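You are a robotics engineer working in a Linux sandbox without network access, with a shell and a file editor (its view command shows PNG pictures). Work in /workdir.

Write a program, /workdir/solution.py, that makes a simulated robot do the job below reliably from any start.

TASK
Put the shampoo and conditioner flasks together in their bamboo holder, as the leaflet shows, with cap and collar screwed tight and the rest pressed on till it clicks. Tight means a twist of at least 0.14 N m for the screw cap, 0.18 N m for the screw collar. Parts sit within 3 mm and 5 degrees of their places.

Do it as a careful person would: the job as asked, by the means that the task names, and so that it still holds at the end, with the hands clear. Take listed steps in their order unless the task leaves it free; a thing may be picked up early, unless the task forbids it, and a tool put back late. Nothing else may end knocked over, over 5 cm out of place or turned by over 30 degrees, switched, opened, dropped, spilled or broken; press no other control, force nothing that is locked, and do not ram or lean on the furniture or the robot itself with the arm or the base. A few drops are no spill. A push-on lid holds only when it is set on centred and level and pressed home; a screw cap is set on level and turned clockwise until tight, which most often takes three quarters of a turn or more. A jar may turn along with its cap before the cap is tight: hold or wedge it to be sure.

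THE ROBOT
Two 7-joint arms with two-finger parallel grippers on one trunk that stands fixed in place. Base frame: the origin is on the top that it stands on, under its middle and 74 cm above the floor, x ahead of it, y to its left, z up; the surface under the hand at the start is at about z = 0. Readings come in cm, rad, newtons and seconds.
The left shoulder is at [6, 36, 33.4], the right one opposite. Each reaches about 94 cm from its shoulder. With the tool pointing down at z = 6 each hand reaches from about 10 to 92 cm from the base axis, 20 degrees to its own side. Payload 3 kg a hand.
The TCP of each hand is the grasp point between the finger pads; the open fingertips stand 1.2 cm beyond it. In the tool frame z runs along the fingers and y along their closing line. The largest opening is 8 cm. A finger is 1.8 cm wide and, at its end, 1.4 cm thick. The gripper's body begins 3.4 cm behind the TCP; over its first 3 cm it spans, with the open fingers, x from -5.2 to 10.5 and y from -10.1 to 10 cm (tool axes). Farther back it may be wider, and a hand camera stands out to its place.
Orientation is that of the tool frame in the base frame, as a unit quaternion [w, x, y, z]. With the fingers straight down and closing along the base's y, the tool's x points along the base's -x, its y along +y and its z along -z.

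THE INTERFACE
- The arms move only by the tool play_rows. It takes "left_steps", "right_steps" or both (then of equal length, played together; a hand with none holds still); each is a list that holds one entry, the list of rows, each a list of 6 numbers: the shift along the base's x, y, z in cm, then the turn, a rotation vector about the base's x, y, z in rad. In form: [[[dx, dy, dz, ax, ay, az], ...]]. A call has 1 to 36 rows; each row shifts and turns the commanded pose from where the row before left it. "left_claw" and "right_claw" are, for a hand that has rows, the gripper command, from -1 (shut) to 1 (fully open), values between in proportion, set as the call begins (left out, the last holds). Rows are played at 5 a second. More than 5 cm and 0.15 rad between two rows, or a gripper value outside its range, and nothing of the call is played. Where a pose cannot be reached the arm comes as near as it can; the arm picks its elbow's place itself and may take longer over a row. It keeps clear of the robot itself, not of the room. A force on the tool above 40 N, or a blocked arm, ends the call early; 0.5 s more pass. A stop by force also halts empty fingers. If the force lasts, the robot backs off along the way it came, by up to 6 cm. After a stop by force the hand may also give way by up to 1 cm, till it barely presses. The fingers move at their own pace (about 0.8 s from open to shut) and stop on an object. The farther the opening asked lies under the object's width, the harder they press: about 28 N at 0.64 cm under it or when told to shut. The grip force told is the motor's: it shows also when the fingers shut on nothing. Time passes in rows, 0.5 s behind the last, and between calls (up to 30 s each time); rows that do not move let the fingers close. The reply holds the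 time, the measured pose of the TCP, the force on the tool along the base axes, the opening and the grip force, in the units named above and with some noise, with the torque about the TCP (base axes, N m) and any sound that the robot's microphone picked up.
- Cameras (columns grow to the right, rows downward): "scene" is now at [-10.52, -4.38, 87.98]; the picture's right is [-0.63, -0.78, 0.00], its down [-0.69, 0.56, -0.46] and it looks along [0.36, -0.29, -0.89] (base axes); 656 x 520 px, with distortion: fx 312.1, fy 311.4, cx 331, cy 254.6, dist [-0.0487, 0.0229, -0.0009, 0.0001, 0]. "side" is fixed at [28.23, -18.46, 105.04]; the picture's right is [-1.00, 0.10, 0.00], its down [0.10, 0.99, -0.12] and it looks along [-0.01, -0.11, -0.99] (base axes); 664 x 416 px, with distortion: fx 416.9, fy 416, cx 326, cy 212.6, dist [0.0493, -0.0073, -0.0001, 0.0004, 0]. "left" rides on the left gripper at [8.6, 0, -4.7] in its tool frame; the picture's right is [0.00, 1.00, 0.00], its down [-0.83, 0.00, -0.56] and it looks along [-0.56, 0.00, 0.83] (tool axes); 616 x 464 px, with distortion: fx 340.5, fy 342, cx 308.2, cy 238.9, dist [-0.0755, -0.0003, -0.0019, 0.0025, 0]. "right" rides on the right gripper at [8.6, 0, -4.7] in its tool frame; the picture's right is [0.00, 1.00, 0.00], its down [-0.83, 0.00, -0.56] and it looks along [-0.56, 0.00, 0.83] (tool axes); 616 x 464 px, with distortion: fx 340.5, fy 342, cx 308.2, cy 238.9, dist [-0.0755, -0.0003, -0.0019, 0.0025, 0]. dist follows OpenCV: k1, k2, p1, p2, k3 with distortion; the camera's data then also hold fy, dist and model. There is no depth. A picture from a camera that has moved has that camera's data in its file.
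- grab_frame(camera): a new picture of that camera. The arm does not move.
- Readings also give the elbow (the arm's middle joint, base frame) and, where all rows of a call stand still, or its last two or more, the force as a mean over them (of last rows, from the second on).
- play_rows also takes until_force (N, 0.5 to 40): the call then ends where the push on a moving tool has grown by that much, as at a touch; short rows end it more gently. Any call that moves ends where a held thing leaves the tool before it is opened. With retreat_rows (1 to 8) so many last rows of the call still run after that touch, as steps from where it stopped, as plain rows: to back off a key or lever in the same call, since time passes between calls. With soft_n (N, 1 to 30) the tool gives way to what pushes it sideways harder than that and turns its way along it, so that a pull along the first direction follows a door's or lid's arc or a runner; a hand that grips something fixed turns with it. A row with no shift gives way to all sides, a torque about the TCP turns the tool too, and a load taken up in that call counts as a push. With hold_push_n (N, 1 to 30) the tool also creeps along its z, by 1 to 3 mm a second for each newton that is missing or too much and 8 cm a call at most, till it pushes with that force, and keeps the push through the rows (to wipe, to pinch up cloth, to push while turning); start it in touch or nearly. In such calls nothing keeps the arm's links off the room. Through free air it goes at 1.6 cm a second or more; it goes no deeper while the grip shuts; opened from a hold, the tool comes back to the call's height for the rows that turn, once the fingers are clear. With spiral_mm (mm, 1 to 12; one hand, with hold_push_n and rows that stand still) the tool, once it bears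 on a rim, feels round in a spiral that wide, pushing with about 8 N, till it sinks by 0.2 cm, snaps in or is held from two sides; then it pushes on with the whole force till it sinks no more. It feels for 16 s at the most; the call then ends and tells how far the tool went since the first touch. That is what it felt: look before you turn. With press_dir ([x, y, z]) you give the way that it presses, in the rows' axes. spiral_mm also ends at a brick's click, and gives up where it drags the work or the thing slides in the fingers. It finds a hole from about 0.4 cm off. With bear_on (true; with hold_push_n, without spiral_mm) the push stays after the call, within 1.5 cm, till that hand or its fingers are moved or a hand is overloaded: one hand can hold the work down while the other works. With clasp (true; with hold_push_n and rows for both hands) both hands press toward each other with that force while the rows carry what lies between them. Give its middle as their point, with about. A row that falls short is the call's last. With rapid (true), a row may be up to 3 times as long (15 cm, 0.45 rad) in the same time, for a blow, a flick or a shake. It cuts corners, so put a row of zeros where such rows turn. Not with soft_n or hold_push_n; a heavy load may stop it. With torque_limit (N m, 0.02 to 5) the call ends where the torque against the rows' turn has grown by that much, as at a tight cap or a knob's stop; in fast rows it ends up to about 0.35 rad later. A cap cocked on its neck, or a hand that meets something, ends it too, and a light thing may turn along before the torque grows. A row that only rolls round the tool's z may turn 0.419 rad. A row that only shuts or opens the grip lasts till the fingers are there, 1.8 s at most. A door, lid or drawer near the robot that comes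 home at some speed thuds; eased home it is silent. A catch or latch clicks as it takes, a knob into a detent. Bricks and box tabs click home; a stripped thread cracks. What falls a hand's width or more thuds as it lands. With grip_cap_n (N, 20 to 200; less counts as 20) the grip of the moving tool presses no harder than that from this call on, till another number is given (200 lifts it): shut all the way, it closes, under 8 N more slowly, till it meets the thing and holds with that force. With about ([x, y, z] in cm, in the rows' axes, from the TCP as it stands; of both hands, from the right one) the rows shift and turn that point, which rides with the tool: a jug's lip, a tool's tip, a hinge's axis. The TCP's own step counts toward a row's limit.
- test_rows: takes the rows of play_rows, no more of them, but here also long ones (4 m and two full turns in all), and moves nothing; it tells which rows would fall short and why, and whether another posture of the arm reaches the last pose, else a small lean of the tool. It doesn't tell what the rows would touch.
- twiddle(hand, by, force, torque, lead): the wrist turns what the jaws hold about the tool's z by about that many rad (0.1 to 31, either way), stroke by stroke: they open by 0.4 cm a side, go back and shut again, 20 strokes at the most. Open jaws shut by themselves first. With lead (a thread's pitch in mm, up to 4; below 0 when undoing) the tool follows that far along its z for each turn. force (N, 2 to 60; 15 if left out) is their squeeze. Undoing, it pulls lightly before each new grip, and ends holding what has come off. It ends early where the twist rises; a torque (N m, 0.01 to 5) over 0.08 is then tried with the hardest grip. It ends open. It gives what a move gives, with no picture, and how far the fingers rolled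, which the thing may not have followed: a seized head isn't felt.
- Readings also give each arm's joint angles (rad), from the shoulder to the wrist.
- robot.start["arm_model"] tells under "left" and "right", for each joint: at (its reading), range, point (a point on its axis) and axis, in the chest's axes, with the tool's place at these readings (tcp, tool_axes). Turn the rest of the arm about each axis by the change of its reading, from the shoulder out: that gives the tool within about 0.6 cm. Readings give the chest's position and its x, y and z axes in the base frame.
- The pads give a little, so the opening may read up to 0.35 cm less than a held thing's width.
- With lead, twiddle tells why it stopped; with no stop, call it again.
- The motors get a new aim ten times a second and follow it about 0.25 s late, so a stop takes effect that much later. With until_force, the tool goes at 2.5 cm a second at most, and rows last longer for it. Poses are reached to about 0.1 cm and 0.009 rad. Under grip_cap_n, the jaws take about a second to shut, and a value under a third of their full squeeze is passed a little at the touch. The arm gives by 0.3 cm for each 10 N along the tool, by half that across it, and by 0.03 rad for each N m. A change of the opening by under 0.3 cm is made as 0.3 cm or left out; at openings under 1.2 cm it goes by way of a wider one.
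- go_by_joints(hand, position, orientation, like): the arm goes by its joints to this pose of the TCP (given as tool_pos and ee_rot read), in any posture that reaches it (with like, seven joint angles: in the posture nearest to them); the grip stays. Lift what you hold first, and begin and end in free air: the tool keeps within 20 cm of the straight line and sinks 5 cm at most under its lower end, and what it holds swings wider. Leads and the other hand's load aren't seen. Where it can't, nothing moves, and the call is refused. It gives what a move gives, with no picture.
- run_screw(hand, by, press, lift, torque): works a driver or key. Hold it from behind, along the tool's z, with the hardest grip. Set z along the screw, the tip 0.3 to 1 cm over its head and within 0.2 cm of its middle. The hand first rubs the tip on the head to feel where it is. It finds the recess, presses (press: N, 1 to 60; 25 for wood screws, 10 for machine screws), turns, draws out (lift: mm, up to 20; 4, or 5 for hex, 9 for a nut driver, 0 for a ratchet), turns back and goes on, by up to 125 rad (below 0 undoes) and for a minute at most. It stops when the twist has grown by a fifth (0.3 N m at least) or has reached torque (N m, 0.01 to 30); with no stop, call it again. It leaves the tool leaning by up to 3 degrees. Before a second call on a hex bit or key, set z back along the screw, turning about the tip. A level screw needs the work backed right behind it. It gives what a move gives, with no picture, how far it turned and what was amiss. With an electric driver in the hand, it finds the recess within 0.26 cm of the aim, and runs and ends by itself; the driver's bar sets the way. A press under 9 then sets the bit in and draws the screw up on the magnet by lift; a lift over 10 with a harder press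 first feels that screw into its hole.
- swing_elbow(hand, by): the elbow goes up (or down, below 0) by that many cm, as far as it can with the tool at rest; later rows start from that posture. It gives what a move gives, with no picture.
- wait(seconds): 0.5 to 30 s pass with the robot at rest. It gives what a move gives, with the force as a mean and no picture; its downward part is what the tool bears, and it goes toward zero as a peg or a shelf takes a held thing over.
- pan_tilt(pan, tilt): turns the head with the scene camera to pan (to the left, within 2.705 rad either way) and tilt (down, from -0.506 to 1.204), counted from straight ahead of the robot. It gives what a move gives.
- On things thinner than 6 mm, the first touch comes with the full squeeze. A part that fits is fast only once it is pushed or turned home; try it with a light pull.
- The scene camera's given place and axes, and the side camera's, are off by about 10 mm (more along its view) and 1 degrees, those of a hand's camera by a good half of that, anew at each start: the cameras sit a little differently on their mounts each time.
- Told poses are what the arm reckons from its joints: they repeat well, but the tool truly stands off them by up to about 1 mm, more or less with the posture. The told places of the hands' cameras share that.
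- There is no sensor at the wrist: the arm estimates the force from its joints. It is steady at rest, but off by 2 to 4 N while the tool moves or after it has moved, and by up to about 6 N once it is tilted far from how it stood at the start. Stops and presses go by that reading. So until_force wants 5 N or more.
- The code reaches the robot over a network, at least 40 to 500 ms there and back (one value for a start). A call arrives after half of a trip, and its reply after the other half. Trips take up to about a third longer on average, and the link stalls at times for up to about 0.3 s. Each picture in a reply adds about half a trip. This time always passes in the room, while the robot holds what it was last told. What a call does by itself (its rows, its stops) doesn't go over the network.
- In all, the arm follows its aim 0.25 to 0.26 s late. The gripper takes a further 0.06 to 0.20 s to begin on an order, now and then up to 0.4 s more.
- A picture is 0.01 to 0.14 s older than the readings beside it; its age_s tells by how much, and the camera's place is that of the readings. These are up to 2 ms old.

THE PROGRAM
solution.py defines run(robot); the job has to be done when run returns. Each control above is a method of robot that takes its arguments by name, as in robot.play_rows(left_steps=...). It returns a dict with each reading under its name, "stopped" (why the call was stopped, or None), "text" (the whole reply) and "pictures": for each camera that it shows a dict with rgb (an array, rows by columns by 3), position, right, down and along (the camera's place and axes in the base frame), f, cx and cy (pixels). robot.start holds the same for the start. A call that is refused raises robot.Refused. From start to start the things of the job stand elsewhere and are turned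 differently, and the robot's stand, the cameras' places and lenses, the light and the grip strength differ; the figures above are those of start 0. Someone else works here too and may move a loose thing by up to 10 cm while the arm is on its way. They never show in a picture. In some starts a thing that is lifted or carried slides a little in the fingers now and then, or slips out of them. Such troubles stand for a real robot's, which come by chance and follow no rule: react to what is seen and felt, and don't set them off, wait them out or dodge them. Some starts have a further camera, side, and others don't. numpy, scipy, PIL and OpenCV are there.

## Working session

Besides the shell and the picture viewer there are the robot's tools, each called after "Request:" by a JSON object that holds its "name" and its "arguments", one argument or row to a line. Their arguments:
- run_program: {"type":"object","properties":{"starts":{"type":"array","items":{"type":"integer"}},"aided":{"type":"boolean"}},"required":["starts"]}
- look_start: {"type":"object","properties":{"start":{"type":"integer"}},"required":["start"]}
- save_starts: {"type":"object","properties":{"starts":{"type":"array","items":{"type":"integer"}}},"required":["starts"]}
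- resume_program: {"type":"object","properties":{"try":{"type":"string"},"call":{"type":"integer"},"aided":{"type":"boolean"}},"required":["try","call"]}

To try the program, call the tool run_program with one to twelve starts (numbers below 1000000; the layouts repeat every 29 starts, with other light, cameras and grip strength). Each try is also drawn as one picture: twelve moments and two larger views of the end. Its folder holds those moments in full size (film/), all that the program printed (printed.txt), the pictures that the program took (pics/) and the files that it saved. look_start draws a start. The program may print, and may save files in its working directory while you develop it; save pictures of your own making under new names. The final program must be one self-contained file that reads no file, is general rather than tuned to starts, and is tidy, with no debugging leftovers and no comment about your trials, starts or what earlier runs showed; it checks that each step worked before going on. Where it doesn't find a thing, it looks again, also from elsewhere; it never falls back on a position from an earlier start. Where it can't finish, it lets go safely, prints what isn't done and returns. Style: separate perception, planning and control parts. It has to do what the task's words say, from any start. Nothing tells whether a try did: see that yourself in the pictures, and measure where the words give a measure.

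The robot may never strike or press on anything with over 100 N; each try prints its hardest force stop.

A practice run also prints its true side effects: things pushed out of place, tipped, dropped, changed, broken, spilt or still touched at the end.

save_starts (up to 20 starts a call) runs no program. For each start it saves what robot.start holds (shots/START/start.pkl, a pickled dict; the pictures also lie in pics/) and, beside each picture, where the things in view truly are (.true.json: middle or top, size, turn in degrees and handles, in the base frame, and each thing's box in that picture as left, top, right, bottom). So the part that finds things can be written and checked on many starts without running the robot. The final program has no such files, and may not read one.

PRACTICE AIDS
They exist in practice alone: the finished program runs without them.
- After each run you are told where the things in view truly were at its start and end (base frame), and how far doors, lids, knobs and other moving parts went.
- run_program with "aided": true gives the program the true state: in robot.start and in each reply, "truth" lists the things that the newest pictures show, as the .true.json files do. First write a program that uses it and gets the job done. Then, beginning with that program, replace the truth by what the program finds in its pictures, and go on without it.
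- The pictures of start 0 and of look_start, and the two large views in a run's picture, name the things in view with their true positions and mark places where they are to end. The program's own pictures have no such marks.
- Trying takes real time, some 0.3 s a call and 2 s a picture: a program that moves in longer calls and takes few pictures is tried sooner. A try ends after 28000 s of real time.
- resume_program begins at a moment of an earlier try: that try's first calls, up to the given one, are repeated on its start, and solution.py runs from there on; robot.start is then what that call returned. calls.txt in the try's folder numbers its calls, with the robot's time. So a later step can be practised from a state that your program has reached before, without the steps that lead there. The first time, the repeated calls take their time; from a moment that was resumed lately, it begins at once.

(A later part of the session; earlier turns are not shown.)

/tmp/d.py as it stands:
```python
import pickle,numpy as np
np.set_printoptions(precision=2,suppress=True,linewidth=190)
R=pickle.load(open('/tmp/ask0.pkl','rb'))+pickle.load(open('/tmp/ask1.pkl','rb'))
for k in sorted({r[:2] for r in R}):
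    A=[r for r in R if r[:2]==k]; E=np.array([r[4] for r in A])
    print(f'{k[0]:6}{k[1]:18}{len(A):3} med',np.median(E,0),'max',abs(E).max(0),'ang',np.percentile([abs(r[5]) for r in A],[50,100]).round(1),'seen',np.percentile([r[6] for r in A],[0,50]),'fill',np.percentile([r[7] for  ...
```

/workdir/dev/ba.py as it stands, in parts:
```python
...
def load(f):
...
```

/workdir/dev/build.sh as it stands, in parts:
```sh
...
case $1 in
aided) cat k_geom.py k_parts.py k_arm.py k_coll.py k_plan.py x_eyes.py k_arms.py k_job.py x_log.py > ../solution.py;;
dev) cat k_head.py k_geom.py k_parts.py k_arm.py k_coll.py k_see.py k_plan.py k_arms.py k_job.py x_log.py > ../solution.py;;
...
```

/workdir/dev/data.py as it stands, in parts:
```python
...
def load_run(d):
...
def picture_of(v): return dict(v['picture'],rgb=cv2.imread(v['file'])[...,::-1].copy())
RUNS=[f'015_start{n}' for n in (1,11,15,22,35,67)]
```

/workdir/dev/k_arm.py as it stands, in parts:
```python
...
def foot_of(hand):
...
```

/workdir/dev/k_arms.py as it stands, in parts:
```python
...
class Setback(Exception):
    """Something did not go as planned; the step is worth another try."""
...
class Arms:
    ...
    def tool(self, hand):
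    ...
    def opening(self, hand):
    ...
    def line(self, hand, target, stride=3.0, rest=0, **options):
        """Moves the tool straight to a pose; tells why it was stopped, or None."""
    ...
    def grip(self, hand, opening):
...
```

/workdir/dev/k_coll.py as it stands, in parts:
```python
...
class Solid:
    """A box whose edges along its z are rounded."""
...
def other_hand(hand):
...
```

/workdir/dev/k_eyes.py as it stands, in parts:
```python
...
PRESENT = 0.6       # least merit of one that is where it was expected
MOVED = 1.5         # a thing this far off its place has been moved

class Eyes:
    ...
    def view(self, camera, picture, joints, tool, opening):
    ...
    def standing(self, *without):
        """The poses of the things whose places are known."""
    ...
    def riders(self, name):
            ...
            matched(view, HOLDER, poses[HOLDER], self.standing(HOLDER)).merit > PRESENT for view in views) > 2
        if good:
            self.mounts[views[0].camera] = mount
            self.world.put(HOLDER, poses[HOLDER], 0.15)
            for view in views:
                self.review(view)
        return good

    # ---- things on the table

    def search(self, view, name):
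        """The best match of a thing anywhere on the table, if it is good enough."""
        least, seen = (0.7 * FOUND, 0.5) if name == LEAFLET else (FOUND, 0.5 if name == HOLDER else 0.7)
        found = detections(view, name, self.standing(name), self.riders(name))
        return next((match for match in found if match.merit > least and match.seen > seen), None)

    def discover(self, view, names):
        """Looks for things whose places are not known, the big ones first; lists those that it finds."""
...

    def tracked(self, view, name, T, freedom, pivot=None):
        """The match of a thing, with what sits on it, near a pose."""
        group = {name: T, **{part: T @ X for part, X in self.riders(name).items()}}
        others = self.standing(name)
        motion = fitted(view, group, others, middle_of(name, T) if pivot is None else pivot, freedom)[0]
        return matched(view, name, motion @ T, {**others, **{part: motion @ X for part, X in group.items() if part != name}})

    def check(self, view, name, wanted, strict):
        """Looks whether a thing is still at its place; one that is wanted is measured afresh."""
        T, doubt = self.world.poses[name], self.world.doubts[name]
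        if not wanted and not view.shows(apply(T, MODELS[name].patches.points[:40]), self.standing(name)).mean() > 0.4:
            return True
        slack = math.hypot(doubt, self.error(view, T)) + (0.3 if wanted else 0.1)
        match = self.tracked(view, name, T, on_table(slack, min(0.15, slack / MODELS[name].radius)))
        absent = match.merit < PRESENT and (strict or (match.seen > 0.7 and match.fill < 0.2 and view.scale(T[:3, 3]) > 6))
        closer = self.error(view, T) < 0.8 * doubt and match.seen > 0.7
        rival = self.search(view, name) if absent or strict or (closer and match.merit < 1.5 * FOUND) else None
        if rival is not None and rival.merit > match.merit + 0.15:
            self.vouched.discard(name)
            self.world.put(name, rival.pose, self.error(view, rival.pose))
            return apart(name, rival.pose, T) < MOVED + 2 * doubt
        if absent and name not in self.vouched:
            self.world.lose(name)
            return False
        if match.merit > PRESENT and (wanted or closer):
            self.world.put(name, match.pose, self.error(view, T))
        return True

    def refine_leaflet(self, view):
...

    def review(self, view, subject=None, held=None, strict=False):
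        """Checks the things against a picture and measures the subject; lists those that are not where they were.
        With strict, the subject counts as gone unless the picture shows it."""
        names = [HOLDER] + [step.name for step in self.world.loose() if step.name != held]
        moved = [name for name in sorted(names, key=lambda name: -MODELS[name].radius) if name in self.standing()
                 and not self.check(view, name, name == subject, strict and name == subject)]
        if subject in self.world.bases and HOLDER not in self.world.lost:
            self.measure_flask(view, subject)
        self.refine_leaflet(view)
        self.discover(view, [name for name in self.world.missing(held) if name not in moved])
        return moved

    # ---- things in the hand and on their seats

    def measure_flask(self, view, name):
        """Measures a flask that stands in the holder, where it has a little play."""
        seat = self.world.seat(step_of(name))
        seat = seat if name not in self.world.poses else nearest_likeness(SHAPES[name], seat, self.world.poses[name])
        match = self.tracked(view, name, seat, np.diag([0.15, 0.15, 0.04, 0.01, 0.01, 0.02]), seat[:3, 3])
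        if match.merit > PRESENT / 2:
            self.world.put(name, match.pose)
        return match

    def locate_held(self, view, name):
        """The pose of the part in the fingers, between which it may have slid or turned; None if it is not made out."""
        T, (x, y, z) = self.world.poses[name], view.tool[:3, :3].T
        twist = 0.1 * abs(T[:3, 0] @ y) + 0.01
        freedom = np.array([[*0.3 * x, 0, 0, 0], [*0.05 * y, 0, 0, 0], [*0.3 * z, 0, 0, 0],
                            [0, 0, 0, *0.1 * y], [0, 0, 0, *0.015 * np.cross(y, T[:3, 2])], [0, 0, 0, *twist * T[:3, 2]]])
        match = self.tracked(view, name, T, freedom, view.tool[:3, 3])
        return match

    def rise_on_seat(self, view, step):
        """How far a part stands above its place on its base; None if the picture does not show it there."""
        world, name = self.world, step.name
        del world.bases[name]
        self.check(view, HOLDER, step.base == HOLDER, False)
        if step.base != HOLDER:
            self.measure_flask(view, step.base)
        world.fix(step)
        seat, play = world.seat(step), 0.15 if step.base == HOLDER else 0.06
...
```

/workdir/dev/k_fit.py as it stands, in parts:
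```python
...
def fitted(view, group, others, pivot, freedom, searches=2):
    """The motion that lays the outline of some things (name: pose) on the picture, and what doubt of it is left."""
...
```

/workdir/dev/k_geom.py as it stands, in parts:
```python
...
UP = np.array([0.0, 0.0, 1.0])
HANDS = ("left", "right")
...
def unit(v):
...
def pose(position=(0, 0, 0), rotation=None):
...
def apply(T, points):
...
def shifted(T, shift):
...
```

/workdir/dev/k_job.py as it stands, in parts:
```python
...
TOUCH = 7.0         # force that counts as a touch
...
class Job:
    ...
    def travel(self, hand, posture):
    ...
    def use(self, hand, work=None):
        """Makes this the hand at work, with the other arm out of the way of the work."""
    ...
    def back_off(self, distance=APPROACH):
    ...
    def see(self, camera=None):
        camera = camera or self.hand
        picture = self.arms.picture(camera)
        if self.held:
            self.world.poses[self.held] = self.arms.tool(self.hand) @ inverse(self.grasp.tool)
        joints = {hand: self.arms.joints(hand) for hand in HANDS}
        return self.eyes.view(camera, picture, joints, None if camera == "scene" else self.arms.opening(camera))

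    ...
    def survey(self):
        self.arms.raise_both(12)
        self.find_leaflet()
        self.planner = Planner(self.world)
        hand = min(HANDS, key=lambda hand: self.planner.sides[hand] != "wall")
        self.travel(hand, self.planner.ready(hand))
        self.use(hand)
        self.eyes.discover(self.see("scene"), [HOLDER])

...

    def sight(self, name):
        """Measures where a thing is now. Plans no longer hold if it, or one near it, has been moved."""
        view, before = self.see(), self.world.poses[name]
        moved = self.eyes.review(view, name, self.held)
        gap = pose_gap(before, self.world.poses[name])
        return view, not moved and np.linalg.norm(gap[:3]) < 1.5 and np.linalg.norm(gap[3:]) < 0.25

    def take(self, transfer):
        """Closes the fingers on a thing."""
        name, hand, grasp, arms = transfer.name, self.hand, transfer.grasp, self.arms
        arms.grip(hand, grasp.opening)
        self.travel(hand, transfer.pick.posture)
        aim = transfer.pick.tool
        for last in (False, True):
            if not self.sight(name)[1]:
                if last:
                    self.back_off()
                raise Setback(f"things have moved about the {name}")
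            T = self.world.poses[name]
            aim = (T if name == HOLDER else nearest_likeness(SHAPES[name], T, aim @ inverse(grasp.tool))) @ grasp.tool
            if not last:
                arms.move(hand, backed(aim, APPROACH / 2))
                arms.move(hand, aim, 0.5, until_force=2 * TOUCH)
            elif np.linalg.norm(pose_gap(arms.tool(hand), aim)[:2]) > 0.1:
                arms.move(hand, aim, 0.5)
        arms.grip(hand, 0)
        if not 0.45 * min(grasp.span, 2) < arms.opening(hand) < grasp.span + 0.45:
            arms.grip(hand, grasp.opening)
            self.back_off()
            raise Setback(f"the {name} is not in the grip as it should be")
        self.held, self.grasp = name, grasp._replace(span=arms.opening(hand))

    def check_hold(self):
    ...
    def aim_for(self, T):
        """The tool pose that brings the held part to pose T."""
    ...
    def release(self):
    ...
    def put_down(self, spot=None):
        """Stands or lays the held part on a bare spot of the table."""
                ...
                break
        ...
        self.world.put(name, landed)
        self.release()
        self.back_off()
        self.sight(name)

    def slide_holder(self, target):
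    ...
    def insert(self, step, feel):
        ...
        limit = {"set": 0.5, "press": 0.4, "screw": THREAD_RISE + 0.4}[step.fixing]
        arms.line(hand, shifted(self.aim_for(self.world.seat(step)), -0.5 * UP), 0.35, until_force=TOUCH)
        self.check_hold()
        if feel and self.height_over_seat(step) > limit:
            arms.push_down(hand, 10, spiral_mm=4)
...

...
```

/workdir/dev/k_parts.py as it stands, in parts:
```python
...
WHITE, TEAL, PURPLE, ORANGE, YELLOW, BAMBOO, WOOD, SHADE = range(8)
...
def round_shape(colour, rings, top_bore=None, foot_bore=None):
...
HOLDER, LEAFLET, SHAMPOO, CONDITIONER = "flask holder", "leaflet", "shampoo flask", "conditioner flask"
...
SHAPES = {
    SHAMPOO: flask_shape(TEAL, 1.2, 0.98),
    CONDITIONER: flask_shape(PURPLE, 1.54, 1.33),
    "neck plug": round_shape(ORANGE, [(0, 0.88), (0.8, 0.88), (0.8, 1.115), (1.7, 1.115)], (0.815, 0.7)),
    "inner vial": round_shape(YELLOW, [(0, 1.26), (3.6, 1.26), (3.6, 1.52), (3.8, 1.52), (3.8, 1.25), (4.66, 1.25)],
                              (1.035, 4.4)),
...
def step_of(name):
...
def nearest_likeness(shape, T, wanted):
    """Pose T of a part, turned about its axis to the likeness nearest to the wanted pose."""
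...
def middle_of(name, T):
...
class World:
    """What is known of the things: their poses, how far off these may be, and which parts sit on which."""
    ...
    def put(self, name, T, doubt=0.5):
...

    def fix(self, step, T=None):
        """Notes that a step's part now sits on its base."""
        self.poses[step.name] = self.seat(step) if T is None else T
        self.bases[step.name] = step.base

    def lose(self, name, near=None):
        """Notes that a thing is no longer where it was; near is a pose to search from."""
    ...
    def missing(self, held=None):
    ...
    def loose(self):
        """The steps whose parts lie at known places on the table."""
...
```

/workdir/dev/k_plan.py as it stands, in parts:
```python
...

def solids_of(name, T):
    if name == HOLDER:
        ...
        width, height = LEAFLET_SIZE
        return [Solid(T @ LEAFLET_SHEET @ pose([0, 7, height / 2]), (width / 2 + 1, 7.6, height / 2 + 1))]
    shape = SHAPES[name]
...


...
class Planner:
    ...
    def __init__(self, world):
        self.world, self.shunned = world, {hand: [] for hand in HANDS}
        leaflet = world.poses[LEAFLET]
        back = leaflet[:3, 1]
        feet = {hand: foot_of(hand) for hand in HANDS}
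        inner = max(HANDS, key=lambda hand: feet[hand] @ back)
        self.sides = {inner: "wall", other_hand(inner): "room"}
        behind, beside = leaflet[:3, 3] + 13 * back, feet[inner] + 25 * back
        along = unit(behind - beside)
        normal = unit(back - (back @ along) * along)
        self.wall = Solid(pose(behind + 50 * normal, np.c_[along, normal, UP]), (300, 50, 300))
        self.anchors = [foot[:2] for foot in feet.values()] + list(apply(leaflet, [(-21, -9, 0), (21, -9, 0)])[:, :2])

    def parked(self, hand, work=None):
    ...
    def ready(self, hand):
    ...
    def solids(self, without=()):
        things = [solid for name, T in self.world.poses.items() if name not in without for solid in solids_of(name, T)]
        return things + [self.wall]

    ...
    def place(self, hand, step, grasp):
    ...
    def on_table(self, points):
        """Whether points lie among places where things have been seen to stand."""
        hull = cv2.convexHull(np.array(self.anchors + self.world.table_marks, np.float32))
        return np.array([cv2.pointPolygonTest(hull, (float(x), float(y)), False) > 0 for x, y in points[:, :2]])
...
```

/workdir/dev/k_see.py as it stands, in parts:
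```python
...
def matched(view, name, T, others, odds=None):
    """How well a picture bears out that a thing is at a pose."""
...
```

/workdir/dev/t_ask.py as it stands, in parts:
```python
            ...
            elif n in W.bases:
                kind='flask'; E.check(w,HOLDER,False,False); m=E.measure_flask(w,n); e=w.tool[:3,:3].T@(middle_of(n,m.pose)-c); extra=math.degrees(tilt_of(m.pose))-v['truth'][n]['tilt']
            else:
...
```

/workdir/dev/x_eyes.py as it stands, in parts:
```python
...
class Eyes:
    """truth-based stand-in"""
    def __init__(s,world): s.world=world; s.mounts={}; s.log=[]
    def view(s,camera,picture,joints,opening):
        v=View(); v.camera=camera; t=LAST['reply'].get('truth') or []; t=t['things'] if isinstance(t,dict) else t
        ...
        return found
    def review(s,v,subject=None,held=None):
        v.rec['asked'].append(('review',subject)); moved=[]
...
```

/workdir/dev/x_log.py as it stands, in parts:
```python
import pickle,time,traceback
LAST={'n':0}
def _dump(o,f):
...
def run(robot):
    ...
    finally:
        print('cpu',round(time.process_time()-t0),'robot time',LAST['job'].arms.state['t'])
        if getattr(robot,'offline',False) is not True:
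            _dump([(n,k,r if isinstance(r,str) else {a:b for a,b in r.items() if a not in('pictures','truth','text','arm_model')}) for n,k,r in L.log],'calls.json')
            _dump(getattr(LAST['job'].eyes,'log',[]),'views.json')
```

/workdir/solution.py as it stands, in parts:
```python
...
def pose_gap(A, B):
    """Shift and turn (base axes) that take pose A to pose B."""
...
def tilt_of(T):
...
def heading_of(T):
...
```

```bash
cd /workdir/dev; python3 - <<'E'
import re
s=open('k_eyes.py').read()
a=s.index('    def tracked('); b=s.index('    def check(')
s=s[:a]+'''    def tracked(self, view, name, T, freedom, pivot=None):
        """The match of a thing near a pose. The parts that sit on it speak for it, too."""
        group = {name: T, **{part: T @ X for part, X in self.riders(name).items()}}
        others = self.standing(name)
        motion = fitted(view, group, others, middle_of(name, T) if pivot is None else pivot, freedom)[0]
        things = {**others, **{part: motion @ X for part, X in group.items()}}
        matches = {part: matched(view, part, things[part], {other: X for other, X in things.items() if other != part})
                   for part in group}
        telling = [match for part, match in matches.items() if part == name or match.seen > 0.3]
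        return max(telling, key=lambda match: (max(match.merit, PRESENT), match.seen))._replace(pose=things[name])

'''+s[b:]
a=s.index('    def review(')
s=s[:a]+'''    def review(self, view, subject=None, held=None, strict=False):
        """Checks the things against a picture and measures the subject; lists those that are not where they were.
        With strict, the subject counts as gone unless the picture shows it."""
        names = [HOLDER] + [step.name for step in self.world.loose() if step.name != held]
        wanted = HOLDER if subject in self.world.bases else subject
        moved = [name for name in sorted(names, key=lambda name: -MODELS[name].radius) if name in self.standing()
                 and not self.check(view, name, name == wanted, strict and name == wanted)]
        if subject in self.world.bases and HOLDER not in self.world.lost:
            self.measure_flask(view, subject)
        self.refine_leaflet(view)
        self.discover(view, [name for name in self.world.missing(held) if name not in moved])
        return moved

    # ---- things in the hand and on their seats

    def measure_flask(self, view, name):
        """Measures a flask that stands in the holder, where it has a little play."""
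        seat = nearest_likeness(SHAPES[name], self.world.seat(step_of(name)), self.world.poses[name])
        match = self.tracked(view, name, seat, np.diag([0.15, 0.15, 0.04, 0.01, 0.01, 0.02]), seat[:3, 3])
        if match.merit > GLIMPSED:
            self.world.put(name, match.pose)
        return match

    def locate_held(self, view, name):
        """The pose of the part in the fingers, between which it may have slid or turned; None if it is not made out."""
        T, (x, y, z) = self.world.poses[name], view.tool[:3, :3].T
        twist = 0.1 * abs(T[:3, 0] @ y) + 0.01
        freedom = np.array([[*0.3 * x, 0, 0, 0], [*0.05 * y, 0, 0, 0], [*0.3 * z, 0, 0, 0],
                            [0, 0, 0, *0.1 * y], [0, 0, 0, *0.015 * np.cross(y, T[:3, 2])], [0, 0, 0, *twist * T[:3, 2]]])
        match = self.tracked(view, name, T, freedom, view.tool[:3, 3])
        return match

    def rise_on_seat(self, view, step):
        """How far a part stands above its place on its base; None if the picture does not show it there."""
        world, name = self.world, step.name
        del world.bases[name]
        self.check(view, HOLDER, True, False)
        if step.base != HOLDER:
            self.measure_flask(view, step.base)
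        world.fix(step)
        seat, play = world.seat(step), 0.15 if step.base == HOLDER else 0.06
        match = self.tracked(view, name, seat, np.diag([play, play, 0.6, 0.012, 0.012, 0.03]))
        return match, (middle_of(name, match.pose) - middle_of(name, seat))[2]
'''
s=s.replace("MOVED = 1.5 ","GLIMPSED = 0.3      # and of one that is known to be there, but is seen badly\nMOVED = 1.5 ")
open('k_eyes.py','w').write(s)
s=open('k_parts.py').read()
s=s.replace('''round_shape(ORANGE, [(0, 0.88), (0.8, 0.88), (0.8, 1.115), (1.7, 1.115)], (0.815, 0.7))''','''round_shape(ORANGE, [(0, 0.87), (0.8, 0.87), (0.8, 1.125), (1.68, 1.125)], (0.835, 0.7))''')
s=s.replace('''[(0, 1.26), (3.6, 1.26), (3.6, 1.52), (3.8, 1.52), (3.8, 1.25), (4.66, 1.25)]''','''[(0, 1.28), (3.6, 1.28), (3.6, 1.53), (3.8, 1.53), (3.8, 1.26), (4.63, 1.26)]''')
open('k_parts.py','w').write(s)
s=open('t_ask.py').read()
s=s.replace("kind='flask'; E.check(w,HOLDER,False,False);","kind='flask'; E.check(w,HOLDER,True,False);")
open('t_ask.py','w').write(s)
E
time (python3 t_ask.py 0 & python3 t_ask.py 1; wait); python3 /tmp/d.py | grep -v -E "^(appr|close)"
```

```text
flask conditioner flask  27 med [-0.05 -0.03  0.08] max [0.16 0.2  0.16] ang [0.3 0.7] seen [0.   0.55] fill [0.] merit [0.   1.22 1.4 ]
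flask shampoo flask      19 med [-0.03 -0.    0.07] max [0.22 0.2  0.14] ang [0.3 1.3] seen [0.   0.75] fill [0.] merit [0.   1.09 1.39]
held  conditioner flask   6 med [-0.06  0.    0.  ] max [0.09 0.15 0.07] ang [0.5 1.4] seen [0.61 0.79] fill [0.6] merit [0.83 0.85 1.05]
held  inner vial         12 med [-0.08  0.02  0.07] max [0.3  0.12 0.18] ang [0.4 3.3] seen [0.75 0.81] fill [0.87] merit [1.05 1.27 1.42]
held  neck plug           8 med [-0.09  0.01  0.03] max [0.16 0.08 0.08] ang [0.6 0.9] seen [0.66 0.72] fill [0.87] merit [1.49 1.67 1.7 ]
held  nozzle insert       8 med [-0.04 -0.01 -0.06] max [0.12 0.1  0.08] ang [1.4 2.5] seen [0.54 0.63] fill [0.77] merit [0.68 0.7  1.07]
held  oval compartment    9 med [-0.03 -0.04  0.  ] max [0.23 0.17 0.26] ang [0.4 5.3] seen [0.59 0.71] fill [0.71] merit [0.48 0.83 1.27]
held  screw cap           6 med [ 0.03  0.02 -0.02] max [0.12 0.03 0.08] ang [2.2 2.6] seen [0.85 0.93] fill [0.96] merit [1.48 1.6  1.61]
held  screw collar        6 med [ 0.03 -0.02 -0.03] max [0.08 0.11 0.13] ang [0.8 2. ] seen [0.73 0.77] fill [0.87] merit [1.59 1.64 1.73]
held  shampoo flask       6 med [-0.03 -0.01 -0.  ] max [0.1  0.1  0.11] ang [0.2 0.8] seen [0.77 0.83] fill [0.73] merit [0.97 0.98 1.15]
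held  short flask top     4 med [ 0.08 -0.05 -0.  ] max [0.19 0.1  0.06] ang [1.5 1.8] seen [0.69 0.77] fill [0.91] merit [1.44 1.48 1.51]
held  tall flask top      6 med [-0.09 -0.01 -0.01] max [0.19 0.14 0.23] ang [0.8 1.8] seen [0.67 0.72] fill [0.98] merit [1.22 1.27 1.31]
rise  conditioner flask   6 med [0.04 0.04 0.  ] max [0.08 0.04 0.07] ang [0.3 0.6] seen [0.88 0.98] fill [0.71] merit [1.   1.11 1.13]
rise  inner vial         12 med [ 0.03  0.04 -0.  ] max [0.19 0.04 0.22] ang [0.6 0.9] seen [0.46 0.53] fill [0.82] merit [1.37 1.49 1.57]
rise  neck plug           6 med [0.01 0.01 0.  ] max [0.11 0.11 0.09] ang [0.4 0.7] seen [0.77 0.79] fill [0.91] merit [1.64 1.65 1.71]
rise  nozzle insert       5 med [0.09 0.03 0.06] max [0.16 0.03 0.13] ang [0.3 0.4] seen [0.96 0.98] fill [0.96] merit [1.09 1.22 1.28]
rise  oval compartment    4 med [0.11 0.04 0.02] max [0.29 0.14 0.25] ang [0.6 0.8] seen [1. 1.] fill [0.97] merit [0.83 1.04 1.27]
rise  screw cap           5 med [-0.13  0.02 -0.14] max [0.22 0.02 0.24] ang [0.7 2. ] seen [0.99 1.  ] fill [1.] merit [1.69 1.74 1.77]
rise  screw collar        4 med [-0.16 -0.   -0.16] max [0.2 0.  0.2] ang [1.8 2.3] seen [0.51 0.53] fill [0.93] merit [1.51 1.56 1.59]
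rise  shampoo flask       6 med [-0.03  0.04 -0.07] max [0.14 0.04 0.1 ] ang [0.1 0.5] seen [0.91 0.96] fill [0.72] merit [1.05 1.07 1.2 ]
rise  short flask top     3 med [-0.   -0.02  0.01] max [0.08 0.02 0.07] ang [1.3 1.5] seen [1. 1.] fill [0.46] merit [1.57 1.59 1.63]
rise  tall flask top      3 med [-0.03  0.04 -0.06] max [0.08 0.04 0.12] ang [0.3 0.5] seen [1. 1.] fill [0.99] merit [1.45 1.57 1.75]
real	0m49.947s
user	1m26.280s
sys	0m0.629s
```

```bash
cd /workdir/dev; python3 - <<'E'
import json,glob
for d in sorted(glob.glob('/workdir/runs/015_start*')):
    V=json.load(open(d+'/views.json'))
    out={}
    for v in V:
        for a in v['asked']:
            if a[0]=='rise' and a[1] in v['truth']: out[a[1]]=v['truth'][a[1]]['foot_top_z']
    print(d[-8:],{k.split()[-1][:5]+k[0]:v for k,v in out.items()})
E
python3 - <<'E'
import pickle,numpy as np
np.set_printoptions(precision=2,suppress=True,linewidth=190)
R=pickle.load(open('/tmp/ask0.pkl','rb'))+pickle.load(open('/tmp/ask1.pkl','rb'))
for r in R:
    if r[0]=='flask' and r[8]<.9: print(r[1],r[2],r[3],r[4],'seen %.2f fill %.2f merit %.2f'%r[6:9],'toolz %.2f'%r[11])
E
```

```text
5_start1 {'flasks': [1.3, 16.4], 'flaskc': [1.3, 16.4], 'plugn': [15.5, 17.2], 'viali': [12.8, 17.5], 'caps': [15.2, 17.5], 'insern': [16.9, 18.9], 'collas': [15.2, 16.9], 'compao': [14.1, 19.5], 'topt': [14.1, 20.5], 'tops': [18.1, 20.5]}
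_start11 {'flasks': [1.3, 16.4], 'flaskc': [1.3, 16.4], 'plugn': [15.5, 17.2], 'viali': [12.8, 17.5], 'caps': [15.2, 17.5], 'insern': [16.9, 18.9], 'collas': [15.2, 16.9], 'compao': [14.1, 19.5], 'topt': [14.1, 20.5], 'tops': [18.1, 20.5]}
_start15 {'flasks': [1.3, 16.4], 'flaskc': [1.3, 16.4], 'plugn': [15.5, 17.2], 'viali': [12.8, 17.5], 'caps': [15.2, 17.5], 'insern': [16.9, 18.9], 'collas': [15.2, 16.9], 'compao': [14.2, 19.6]}
_start22 {'flasks': [1.3, 16.4], 'flaskc': [1.3, 16.4], 'plugn': [15.5, 17.2], 'viali': [12.8, 17.5], 'caps': [15.2, 17.5], 'insern': [16.9, 18.9]}
_start35 {'flasks': [1.3, 16.4], 'flaskc': [1.3, 16.4], 'plugn': [15.5, 17.2], 'viali': [12.8, 17.5], 'caps': [15.2, 17.5], 'insern': [16.9, 18.9], 'collas': [15.2, 16.9], 'compao': [14.1, 19.5], 'topt': [14.1, 20.5], 'tops': [18.1, 20.5]}
_start67 {'flasks': [1.3, 16.4], 'flaskc': [1.3, 16.4], 'plugn': [15.6, 17.3], 'viali': [12.8, 17.5]}
shampoo flask 015_start1 55 [-0.09 -0.02 -0.06] seen 0.00 fill 0.00 merit 0.00 toolz -0.04
shampoo flask 015_start1 56 [-0.09 -0.02 -0.06] seen 0.00 fill 0.00 merit 0.00 toolz -0.03
conditioner flask 015_start1 60 [-0.09  0.    0.01] seen 0.00 fill 0.00 merit 0.00 toolz -0.03
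conditioner flask 015_start35 62 [-0.09 -0.06 -0.01] seen 0.00 fill 0.00 merit 0.00 toolz -0.04
shampoo flask 015_start35 68 [-0.22  0.2  -0.04] seen 0.00 fill 0.00 merit 0.00 toolz -0.82
shampoo flask 015_start11 64 [-0.07 -0.01  0.07] seen 0.38 fill 0.70 merit 0.82 toolz -0.94
```

```bash
cd /workdir/dev; cp k_eyes.py /tmp/k_eyes_test.py; python3 - <<'E'
def sub(f,*pairs):
    s=open(f).read()
    for a,b in pairs:
        assert s.count(a)==1,(f,a,s.count(a))
        s=s.replace(a,b)
    open(f,'w').write(s)
sub('k_eyes.py',
("""            self.world.put(name, match.pose)
        return match

    def locate_held""","""            self.world.put(name, match.pose)

    def locate_held"""),
("""view.tool[:3, 3])
        return match
""","""view.tool[:3, 3])
        return match.pose if match.merit > GLIMPSED else None
"""),
("""        return match, (middle_of(name, match.pose) - middle_of(name, seat))[2]""",
"""        return (middle_of(name, match.pose) - middle_of(name, seat))[2] if match.merit > PRESENT else None"""),
("""    # ---- things on the table
""","""    def forget(self, name):
        \"\"\"Notes that a thing has been felt not to be at its place.\"\"\"
        self.vouched.discard(name)
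        self.world.lose(name)

    # ---- things on the table
"""))
sub('k_plan.py',
("""def solids_of(name, T):""","""def solids_of(name, T, doubt=0.0):"""),
("""(width / 2 + 1, 7.6, height / 2 + 1))]""","""np.add((width / 2 + 0.5, 7.1, height / 2 + 0.5), max(doubt, 0.5)))]"""),
("""        leaflet = world.poses[LEAFLET]
        back = leaflet[:3, 1]
        feet = {hand: foot_of(hand) for hand in HANDS}
        inner = max(HANDS, key=lambda hand: feet[hand] @ back)
        self.sides = {inner: "wall", other_hand(inner): "room"}
        behind, beside = leaflet[:3, 3] + 13 * back, feet[inner] + 25 * back
        along = unit(behind - beside)
        normal = unit(back - (back @ along) * along)
        self.wall = Solid(pose(behind + 50 * normal, np.c_[along, normal, UP]), (300, 50, 300))
        self.anchors = [foot[:2] for foot in feet.values()] + list(apply(leaflet, [(-21, -9, 0), (21, -9, 0)])[:, :2])
""","""        self.wall_hand = max(HANDS, key=lambda hand: foot_of(hand) @ world.poses[LEAFLET][:3, 1])
        self.sides = {self.wall_hand: "wall", other_hand(self.wall_hand): "room"}

    def wall(self):
        \"\"\"The wall runs behind the leaflet and past the nearer arm.\"\"\"
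        leaflet = self.world.poses[LEAFLET]
        back = leaflet[:3, 1]
        behind, beside = leaflet[:3, 3] + 13 * back, foot_of(self.wall_hand) + 25 * back
        along = unit(behind - beside)
        normal = unit(back - (back @ along) * along)
        return Solid(pose(behind + 50 * normal, np.c_[along, normal, UP]), (300, 50, 300))
"""),
("""        things = [solid for name, T in self.world.poses.items() if name not in without for solid in solids_of(name, T)]
        return things + [self.wall]""","""        return [solid for name, T in self.world.poses.items() if name not in without
                for solid in solids_of(name, T, self.world.doubts[name])] + [self.wall()]"""),
("""        hull = cv2.convexHull(np.array(self.anchors + self.world.table_marks, np.float32))""",
"""        anchors = [*map(foot_of, HANDS), *apply(self.world.poses[LEAFLET], [(-21, -9, 0), (21, -9, 0)])]
        hull = cv2.convexHull(np.array([anchor[:2] for anchor in anchors] + self.world.table_marks, np.float32))"""))
sub('k_job.py',
("""        return self.eyes.view(camera, picture, joints, None if camera == "scene" else self.arms.opening(camera))""",
"""        hold = (self.arms.tool(camera), self.arms.opening(camera)) if camera in HANDS else (None, None)
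        return self.eyes.view(camera, picture, joints, *hold)"""),
("""        hand = min(HANDS, key=lambda hand: self.planner.sides[hand] != "wall")
        self.travel(hand, self.planner.ready(hand))
        self.use(hand)
""","""        self.travel(self.planner.wall_hand, self.planner.ready(self.planner.wall_hand))
        self.use(self.planner.wall_hand)
"""),
("""    def sight(self, name):""","""    def sight(self, name, strict=False):"""),
("""self.eyes.review(view, name, self.held)
""","""self.eyes.review(view, name, self.held, strict)
"""),
("""            if not self.sight(name)[1]:
                if last:""","""            if not self.sight(name, strict=not last and name != HOLDER)[1]:
                if last:"""),
("""            arms.grip(hand, grasp.opening)
            self.back_off()
            raise Setback(f"the {name} is not in the grip""","""            arms.grip(hand, grasp.opening)
            self.back_off()
            self.eyes.forget(name)
            raise Setback(f"the {name} is not in the grip"""),
("""        self.release()
        self.back_off()
        self.sight(name)
""","""        self.release()
        self.back_off()
        self.sight(name, strict=True)
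"""),
("""        arms.line(hand, shifted(self.aim_for(self.world.seat(step)), -0.5 * UP), 0.35, until_force=TOUCH)
        self.check_hold()
""","""        touched = arms.line(hand, shifted(self.aim_for(self.world.seat(step)), -1.2 * UP), 0.35, until_force=TOUCH)
        self.check_hold()
        if not touched:
            self.eyes.forget(HOLDER)
            return False
"""))
E
cat > k_head.py <<'E'
"""Puts the shampoo and conditioner flasks together in their bamboo holder.

Perception lays models of the things on the colours and edges of the pictures.
Planning chooses hands, grasps, postures and routes that keep clear of them.
Control takes the leaflet's steps in order: it looks, grasps, sets on by touch,
presses or screws, and checks each step before it goes on to the next.
"""

E
cat > build.sh <<'E'
cd /workdir/dev
ALL="k_head.py k_geom.py k_parts.py k_arm.py k_coll.py k_model.py k_view.py k_fit.py k_see.py k_eyes.py k_plan.py k_arms.py k_job.py"
case $1 in
dev) cat $ALL x_log.py x_watch.py > ../solution.py;;
final) cat $ALL > ../solution.py;;
esac
E
sed -n '/^class Eyes/,/^    def check/p' k_eyes.py | head -5; grep -n "doubts" k_*.py
```

```text
class Eyes:
    def __init__(self, world):
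        self.world, self.mounts, self.casts = world, {}, {}
        self.vouched = set()    # things that were missed in one picture, and then found at the same place

k_eyes.py:92:        T, doubt = self.world.poses[name], self.world.doubts[name]
k_eyes.py:112:        T, doubt = self.world.poses[LEAFLET], self.world.doubts[LEAFLET]
k_parts.py:141:        self.poses, self.doubts, self.bases, self.lost, self.table_marks = {}, {}, {}, set(), []
k_parts.py:153:        self.poses[name], self.doubts[name] = T, doubt
k_plan.py:163:                for solid in solids_of(name, T, self.world.doubts[name])] + [self.wall()]
```

```bash
cd /workdir/dev; python3 - <<'E'
def sub(f,*pairs):
    s=open(f).read()
    for a,b in pairs:
        assert s.count(a)==1,(f,a,s.count(a))
        s=s.replace(a,b)
    open(f,'w').write(s)
sub('k_parts.py',("""    def fix(self, step, T=None):
        \"\"\"Notes that a step's part now sits on its base.\"\"\"
        self.poses[step.name] = self.seat(step) if T is None else T
        self.bases[step.name] = step.base
""","""    def fix(self, step):
        \"\"\"Notes that a step's part now sits on its base.\"\"\"
        self.poses[step.name], self.doubts[step.name] = self.seat(step), self.doubts[step.base]
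        self.bases[step.name] = step.base
"""))
sub('x_eyes.py',("def view(s,camera,picture,joints,opening):","def forget(s,n): s.world.lose(n)\n    def view(s,camera,picture,joints,tool,opening):"),("def review(s,v,subject=None,held=None):","def review(s,v,subject=None,held=None,strict=False):"))
sub('x_log.py',("_dump(getattr(LAST['job'].eyes,'log',[]),'views.json')","_dump(VIEWS,'views.json')"),("LAST={'n':0}","LAST={'n':0}; VIEWS=[]"),
("print('cpu',round(time.process_time()-t0),'robot time',LAST['job'].arms.state['t'])","print('cpu',round(time.process_time()-t0),'robot time',LAST['job'].arms.state['t'],'views',len(VIEWS),'calls',LAST['n'])"))
E
grep -n "\.fix(" k_*.py
cat > x_watch.py <<'E'


# dev only: records the views, and prints how perception compares with the truth where a run is aided
def _err(view,name,T):
    t=view.rec['truth'].get(name)
    if t is None: return '' if not view.rec['truth'] else 'NOT IN TRUTH'
    if name==LEAFLET: return f"err {(T[:2,3]-t['centre'][:2]).round(1)} yaw {math.degrees(heading_of(T))-t['yaw']:.1f}"
    d=middle_of(name,T)-t['centre']; a=math.degrees(tilt_of(T))-t['tilt']
    y=(math.degrees(heading_of(T))-t['yaw']+90)%180-90 if name==HOLDER or not SHAPES[name].round else 0
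    return f"err {d.round(2)} tilt {a:.0f} yaw {y:.0f}"+(' BAD' if np.linalg.norm(d)>(.45 if view.camera in LAST['job'].eyes.mounts else 4) or abs(a)>12 else '')
def _watch():
    E=dict(Eyes.__dict__)
    def view(s,camera,picture,joints,tool,opening):
        v=E['view'](s,camera,picture,joints,tool,opening); t=LAST['reply'].get('truth') or []; t=t['things'] if isinstance(t,dict) else t; w=s.world
        v.rec=dict(camera=camera,picture=picture,joints=joints,opening=opening,tool=tool,truth={a['name']:a for a in t},poses=dict(w.poses),doubts=dict(w.doubts),lost=list(w.lost),bases=dict(w.bases),
                   held=LAST['job'].held,asked=[],call=LAST['n'],mount=s.mounts.get(camera),cast=np.median(s.casts[camera],0) if s.casts[camera] else np.zeros(3),vouched=list(s.vouched))
        v.n=len(VIEWS); VIEWS.append(v.rec); return v
    def discover(s,v,names):
        found=E['discover'](s,v,names)
        if names: v.rec['asked'].append(('discover',list(names)))
        for n in found: print(f'   v{v.n} found {n} {middle_of(n,s.world.poses[n]).round(1)} tilt {math.degrees(tilt_of(s.world.poses[n])):.0f}',_err(v,n,s.world.poses[n]))
        return found
    def review(s,v,subject=None,held=None,strict=False):
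        v.rec['asked'].append(('review',subject,strict)); before=dict(s.world.poses); d0=s.world.doubts[LEAFLET]
        moved=E['review'](s,v,subject,held,strict)
        for n in moved: print(f'   v{v.n} {"LOST" if n in s.world.lost else "MOVED"} {n} by {pose_gap(before[n],s.world.poses[n]).round(1)}',_err(v,n,s.world.poses[n]))
        if subject and subject not in moved: print(f'   v{v.n} sight {subject} by {pose_gap(before[subject],s.world.poses[subject])[[0,1,5]].round(2)}',_err(v,subject,s.world.poses[subject]))
        if s.world.doubts[LEAFLET]<d0: print(f'   v{v.n} leaflet refined',_err(v,LEAFLET,s.world.poses[LEAFLET]))
        return moved
    def calibrate(s,views):
        if views: views[-1].rec['asked'].append(('calibrate',[v.n for v in views]))
        good=E['calibrate'](s,views)
        if good: print('   mount',views[0].camera,pose_gap(np.eye(4),s.mounts[views[0].camera]).round(3),'holder',_err(views[0],HOLDER,s.world.poses[HOLDER]))
        else: print('   CALIBRATION FAILED',len(views))
        return good
    def locate_held(s,v,name):
        v.rec['asked'].append(('held',name)); T=E['locate_held'](s,v,name); R=v.tool[:3,:3].T
        print(f'   v{v.n} held {name}','NOT SEEN' if T is None else f'by {(R@(middle_of(name,T)-middle_of(name,s.world.poses[name]))).round(2)} {np.degrees(R@pose_gap(s.world.poses[name],T)[3:]).round(0)} '+_err(v,name,T))
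        return T
    def rise_on_seat(s,v,step):
        v.rec['asked'].append(('rise',step.name)); z=E['rise_on_seat'](s,v,step); t=v.rec['truth'].get(step.name)
        print(f'   v{v.n} rise {step.name}',z if z is None else round(z,2),'' if t is None else f"true {t['foot_top_z']} tilt {t['tilt']} {_err(v,step.name,s.world.poses[step.name])}")
        return z
    for f in (view,discover,review,calibrate,locate_held,rise_on_seat): setattr(Eyes,f.__name__,f)
_watch()
E
bash build.sh dev; cd ..; python3 -c "
import time; t=time.time()
import solution; print(time.time()-t)"; python3 -m pyflakes solution.py 2>&1 | head; cat dev/x_log.py | sed -n 1,12p >/dev/null; cat list.py | head -20
```

```text
k_eyes.py:157:        world.fix(step)
k_job.py:302:                self.world.fix(step)
k_plan.py:369:            planner.world.fix(step)
k_plan.py:390:            planner.world.fix(step)
0.40830016136169434
python3.13: No module named pyflakes
import pickle,json,glob,numpy as np
for i in range(31):
    s=pickle.load(open(f'shots/{i}/start.pkl','rb'))
    th={}
    for f in glob.glob(f'shots/{i}/pics/*.true.json'):
        for t in json.load(open(f))['things']: th[t['name']]=t
    print('==',i,list(s['pictures']),s['left_tool_pos'],s['right_tool_pos'],s['head pan, tilt'], s['pictures']['scene']['position'])
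    print('   '+' | '.join(f"{n.split()[0][:5]}{n.split()[-1][:3]} {t['centre'][0]:.0f},{t['centre'][1]:.0f},{t['centre'][2]} y{t['yaw']:.0f} t{t['tilt']}" for n,t in sorted(th.items())))
```

```bash
cd /workdir/dev; cat > t_replay.py <<'E'
"""the looking-about part of aided runs, with the real eyes"""
exec(open('/workdir/dev/vis.py').read())
class J: held=None
LAST={'job':J,'n':0}; VIEWS=[]; exec(open('/workdir/dev/x_watch.py').read())
for d in RUNS[int(sys.argv[1])::2]:
    print('=====',d); W=World(); J.eyes=E=Eyes(W); V=load_run(d); made={}; VIEWS.clear(); t=time.time()
    for v in V:
        if v['held']: break
        LAST['reply']={'truth':list(v['truth'].values())}
        w=made[v['call']]=E.view(v['camera'],picture_of(v),v['joints'],v['tool'],v['opening'])
        for kind,a in v['asked']:
            if kind=='discover': E.discover(w,[n for n in a if n in W.missing()])
            if kind=='review' and HOLDER in W.poses: E.review(w,a if a in W.poses else None)
            if kind=='calibrate' and HOLDER in W.poses: E.calibrate([made[c] for c in a])
    print('missing',W.missing(),'leaflet doubt',round(W.doubts[LEAFLET],1),'cpu',round(time.time()-t),'views',len(VIEWS))
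E
(python3 t_replay.py 0 > /tmp/r0.txt 2>&1 & python3 t_replay.py 1 > /tmp/r1.txt 2>&1; wait); cat /tmp/r0.txt /tmp/r1.txt | cut -c1-150
```

```text
===== 015_start1
   v0 found leaflet [63.  -9.6  2.1] tilt 0 err [1.  0.5] yaw 0.8
   v1 found flask holder [ 30.7 -26.8   2.1] tilt 0 err [ 1.56 -0.12  0.  ] tilt 0 yaw 0
   v2 found tall flask top [ 47.6 -31.5   2.1] tilt 90 err [ 0.83  0.06 -0.02] tilt -0 yaw -0
   v2 found short flask top [24.4 -9.6  1.2] tilt 0 err [0.57 0.28 0.02] tilt 0 yaw 0
   v2 found inner vial [  7.5 -24.2   2.3] tilt 0 err [ 0.33  0.11 -0.09] tilt 0 yaw 0
   v2 found screw collar [ 41.8 -14.4   0.8] tilt 0 err [ 0.69  0.35 -0.05] tilt 0 yaw 0
   v2 found screw cap [11.  -5.6  1.1] tilt 0 err [ 0.48  0.26 -0.06] tilt 0 yaw 0
   v2 found neck plug [  7.1 -11.    0.8] tilt 0 err [ 0.5   0.27 -0.06] tilt 0 yaw 0
   v2 found nozzle insert [ 48.5 -22.4   1. ] tilt 0 err [ 0.87  0.09 -0.03] tilt 0 yaw 0
   v3 leaflet refined err [0.3 0.5] yaw 0.2
   mount left [-0.071  0.325  0.68   0.003 -0.009  0.   ] holder err [-0.01  0.05  0.  ] tilt 0 yaw -0
   v7 found shampoo flask [29.8  0.2  7.5] tilt 0 err [ 0.15 -0.08 -0.09] tilt 0 yaw 0
missing ['conditioner flask', 'oval compartment'] leaflet doubt 0.5 cpu 21 views 8
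===== 015_start15
   v0 found leaflet [52.7  2.2  2.1] tilt 0 err [-0.3 -2.4] yaw -1.8
   v1 found flask holder [ 24.1 -16.5   2.1] tilt 0 err [-0.37 -1.98  0.  ] tilt 0 yaw -2
   v2 found shampoo flask [25.3  1.5  7.5] tilt 0 err [-0.16  0.54 -0.09] tilt 0 yaw 3
   v2 found conditioner flask [ 44.3 -31.7   7.5] tilt 0 err [-1.01  1.32 -0.09] tilt 0 yaw -1
   v2 found tall flask top [ 41.8 -15.3   2.1] tilt 90 err [-0.78  0.74 -0.02] tilt -0 yaw -1
   v2 found oval compartment [ 10.8 -22.4   2.1] tilt 90 err [-0.23  1.2   0.  ] tilt -0 yaw -2
   v2 found short flask top [ 20.3 -24.6   1.2] tilt 0 err [-0.42  1.2   0.02] tilt 0 yaw -0
   v2 found inner vial [34.9 -6.2  2.3] tilt 0 err [-0.58  0.61 -0.08] tilt 0 yaw 0
   v2 found screw collar [ 17.9 -37.7   0.8] tilt 0 err [-0.49  1.47 -0.05] tilt 0 yaw 0
   v2 found screw cap [18.8 14.3  1.5] tilt 90 err [-0.26  0.09  0.27] tilt 90 yaw 0 BAD
   v2 found neck plug [20.2  8.8  0.8] tilt 0 err [-0.14  0.35 -0.06] tilt 0 yaw 0
   v4 leaflet refined err [-0.   0.2] yaw -0.8
   mount left [ 0.511  0.479 -0.484  0.     0.004 -0.007] holder err [-0.12 -0.01  0.  ] tilt 0 yaw -0
   v6 sight short flask top by [ 0.01  0.03 -0.01] err [-0.13  0.01  0.02] tilt 0 yaw -1
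   v7 sight short flask top by [ 0.09 -0.07  0.03] err [-0.04 -0.06  0.02] tilt 0 yaw 1
missing ['nozzle insert'] leaflet doubt 0.5 cpu 21 views 8
===== 015_start35
   v0 found leaflet [56.7  3.1  2.1] tilt 0 err [ 3.1 -0.9] yaw 0.5
   v1 found flask holder [ 48.3 -28.8   2.1] tilt 0 err [ 3.79 -1.59  0.  ] tilt 0 yaw 1 BAD
   v2 found tall flask top [ 66.5 -46.2   2.1] tilt 90 err [42.02  4.24 -0.02] tilt -0 yaw 74 BAD
   v2 found short flask top [ 19.8 -13.4   1.2] tilt 0 err [0.09 0.5  0.02] tilt 0 yaw 0
   v2 found inner vial [ 28.1 -42.    2.3] tilt 0 err [-0.1   0.31 -0.08] tilt 0 yaw 0
   v2 found screw collar [ 20.5 -30.    0.8] tilt 0 err [ 0.11  0.58 -0.05] tilt 0 yaw 0
   v2 found neck plug [25.2 -6.6  0.8] tilt 0 err [ 0.3   0.42 -0.06] tilt 0 yaw 0
   v2 found nozzle insert [ 57.8 -33.    1. ] tilt 0 err [ 0.12  0.26 -0.03] tilt 0 yaw 0
   v4 found conditioner flask [ 63.5 -41.9   7.5] tilt 0 err [-0.58  0.02 -0.09] tilt 0 yaw -1
   v2 leaflet refined err [-0.   0.1] yaw 0.4
   mount left [ 0.033  0.091  0.294 -0.008 -0.003 -0.003] holder err [-0.   -0.02  0.  ] tilt 0 yaw 0
   v6 found shampoo flask [29.3  2.6  7.5] tilt 0 err [ 0.01 -0.01 -0.09] tilt 0 yaw -1
   v7 sight shampoo flask by [0.08 0.01 0.01] err [ 0.09  0.01 -0.09] tilt 0 yaw 0
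missing ['screw cap', 'oval compartment'] leaflet doubt 0.5 cpu 19 views 8
===== 015_start11
   v0 found leaflet [53.3  3.4  2.1] tilt 0 err [-2.8  2.6] yaw 0.5
   v1 found flask holder [ 22.6 -38.3   2.1] tilt 0 err [-2.23  2.37  0.  ] tilt 0 yaw 1
   v2 found conditioner flask [ 49.2 -46.3   7.5] tilt 0 err [ 0.85 -0.51 -0.09] tilt 0 yaw 1
   v2 found tall flask top [ 43.5 -29.1   2.1] tilt 90 err [ 0.46 -0.14 -0.02] tilt -0 yaw -1
   v2 found screw collar [ 38.1 -21.6   0.9] tilt 0 err [ 0.38 -0.09 -0.05] tilt 0 yaw 0
   v2 found nozzle insert [ 30.8 -51.5   1. ] tilt 0 err [ 0.56 -0.45 -0.03] tilt 0 yaw 0
   v3 found short flask top [ 26.2 -11.7   1.2] tilt 0 err [-18.75   2.35   0.02] tilt 0 yaw -61 BAD
   mount left [-0.196 -0.113 -0.083  0.001 -0.004 -0.003] holder err [0.08 0.05 0.  ] tilt 0 yaw 0
   v6 sight tall flask top by [-0.01 -0.09  0.01] err [-0.02 -0.   -0.02] tilt -0 yaw -0
   v7 sight tall flask top by [-0.04 -0.07 -0.  ] err [-0.05 -0.08 -0.02] tilt -0 yaw -1
missing ['shampoo flask', 'neck plug', 'inner vial', 'screw cap', 'oval compartment'] leaflet doubt 2.4 cpu 17 views 8
===== 015_start22
   v0 found leaflet [63.   6.6  2.1] tilt 0 err [0.5 0.6] yaw 0.0
   v1 found flask holder [38.  20.8  2.1] tilt 0 err [0.21 0.32 0.  ] tilt 0 yaw 0
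   v2 found shampoo flask [55.5 25.5  7.5] tilt 0 err [-0.61 -0.6  -0.09] tilt 0 yaw 3
   v2 found conditioner flask [26.  38.6  7.5] tilt 0 err [-0.55 -0.23 -0.09] tilt 0 yaw -0
   v2 found tall flask top [21.5 10.1  2.1] tilt 90 err [-0.61 -0.44 -0.02] tilt -0 yaw 0
   v2 found oval compartment [32.4 52.8  2.1] tilt 90 err [-0.51 -0.7   0.  ] tilt -0 yaw 1
   v2 found short flask top [54.1 42.7  1.2] tilt 0 err [-0.74 -0.86  0.02] tilt 0 yaw 0
   v2 found inner vial [43.2 11.5  2.3] tilt 0 err [-0.52 -0.47 -0.08] tilt 0 yaw 0
   v2 found screw collar [ 8.  10.9  0.8] tilt 0 err [-0.62 -0.44 -0.05] tilt 0 yaw 0
   v2 found screw cap [48.2 34.7  1.1] tilt 0 err [-0.67 -0.69 -0.06] tilt 0 yaw 0
   v2 found neck plug [41.2 46.5  0.8] tilt 0 err [-0.63 -0.98 -0.06] tilt 0 yaw 0
   v2 found nozzle insert [ 3.3 16.5  1. ] tilt 0 err [-0.9  -0.26 -0.03] tilt 0 yaw 0
   v2 leaflet refined err [-0.1 -0.1] yaw 0.4
   mount right [-0.276  0.32   0.12  -0.    -0.006 -0.003] holder err [-0.01  0.04  0.  ] tilt 0 yaw -0
   v6 sight shampoo flask by [ 0.03  0.04 -0.04] err [ 0.01 -0.05 -0.09] tilt 0 yaw 0
   v7 sight shampoo flask by [-0.03  0.05 -0.  ] err [-0.02  0.   -0.09] tilt 0 yaw -0
   v9 sight shampoo flask by [-0.11 -0.47  0.01] err [-0.02 -0.07 -0.09] tilt 0 yaw -0
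   v10 sight shampoo flask by [-0.07  0.07 -0.  ] err [-0.09 -0.01 -0.09] tilt 0 yaw -0
missing [] leaflet doubt 0.5 cpu 14 views 11
===== 015_start67
   v0 found leaflet [51.4  8.2  2.1] tilt 0 err [-0.9  2.9] yaw 0.1
   v1 found flask holder [ 36.  -21.6   2.1] tilt 0 err [-1.07  2.81  0.  ] tilt 0 yaw -0
   v2 found conditioner flask [ 32.6 -44.3   7.5] tilt 0 err [ 0.33  1.54 -0.09] tilt 0 yaw 2
   v2 found tall flask top [ 24.  -37.3   2.1] tilt 90 err [ 0.29  1.25 -0.02] tilt -0 yaw -0
   v2 found oval compartment [ 12.  -18.4   2.1] tilt 90 err [0.06 0.93 0.  ] tilt -0 yaw 1
   v2 found short flask top [ 40.6 -12.6   1.2] tilt 0 err [-0.15  1.32  0.02] tilt 0 yaw 1
   v2 found inner vial [ 57.4 -25.1   2.3] tilt 0 err [-0.08  1.65 -0.08] tilt 0 yaw 0
   v2 found screw collar [ 60.4 -35.8   0.8] tilt 0 err [-0.06  1.79 -0.05] tilt 0 yaw 0
   v2 found neck plug [ 33.4 -33.5   0.8] tilt 0 err [ 0.14  1.57 -0.06] tilt 0 yaw 0
   v3 found nozzle insert [ 44.  -38.9   1. ] tilt 0 err [ 1.25 -0.62 -0.03] tilt 0 yaw 0
   v2 leaflet refined err [ 0.2 -0. ] yaw 0.3
   mount left [ 0.329  0.757  0.528 -0.01  -0.008  0.01 ] holder err [0.04 0.01 0.  ] tilt 0 yaw -0
   v6 found shampoo flask [33.6  0.8  7.5] tilt 0 err [ 0.02  0.01 -0.09] tilt 0 yaw -0
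   v7 sight shampoo flask by [ 0.1  -0.03  0.01] err [ 0.12 -0.02 -0.09] tilt 0 yaw 0
missing ['screw cap'] leaflet doubt 0.5 cpu 14 views 8
```

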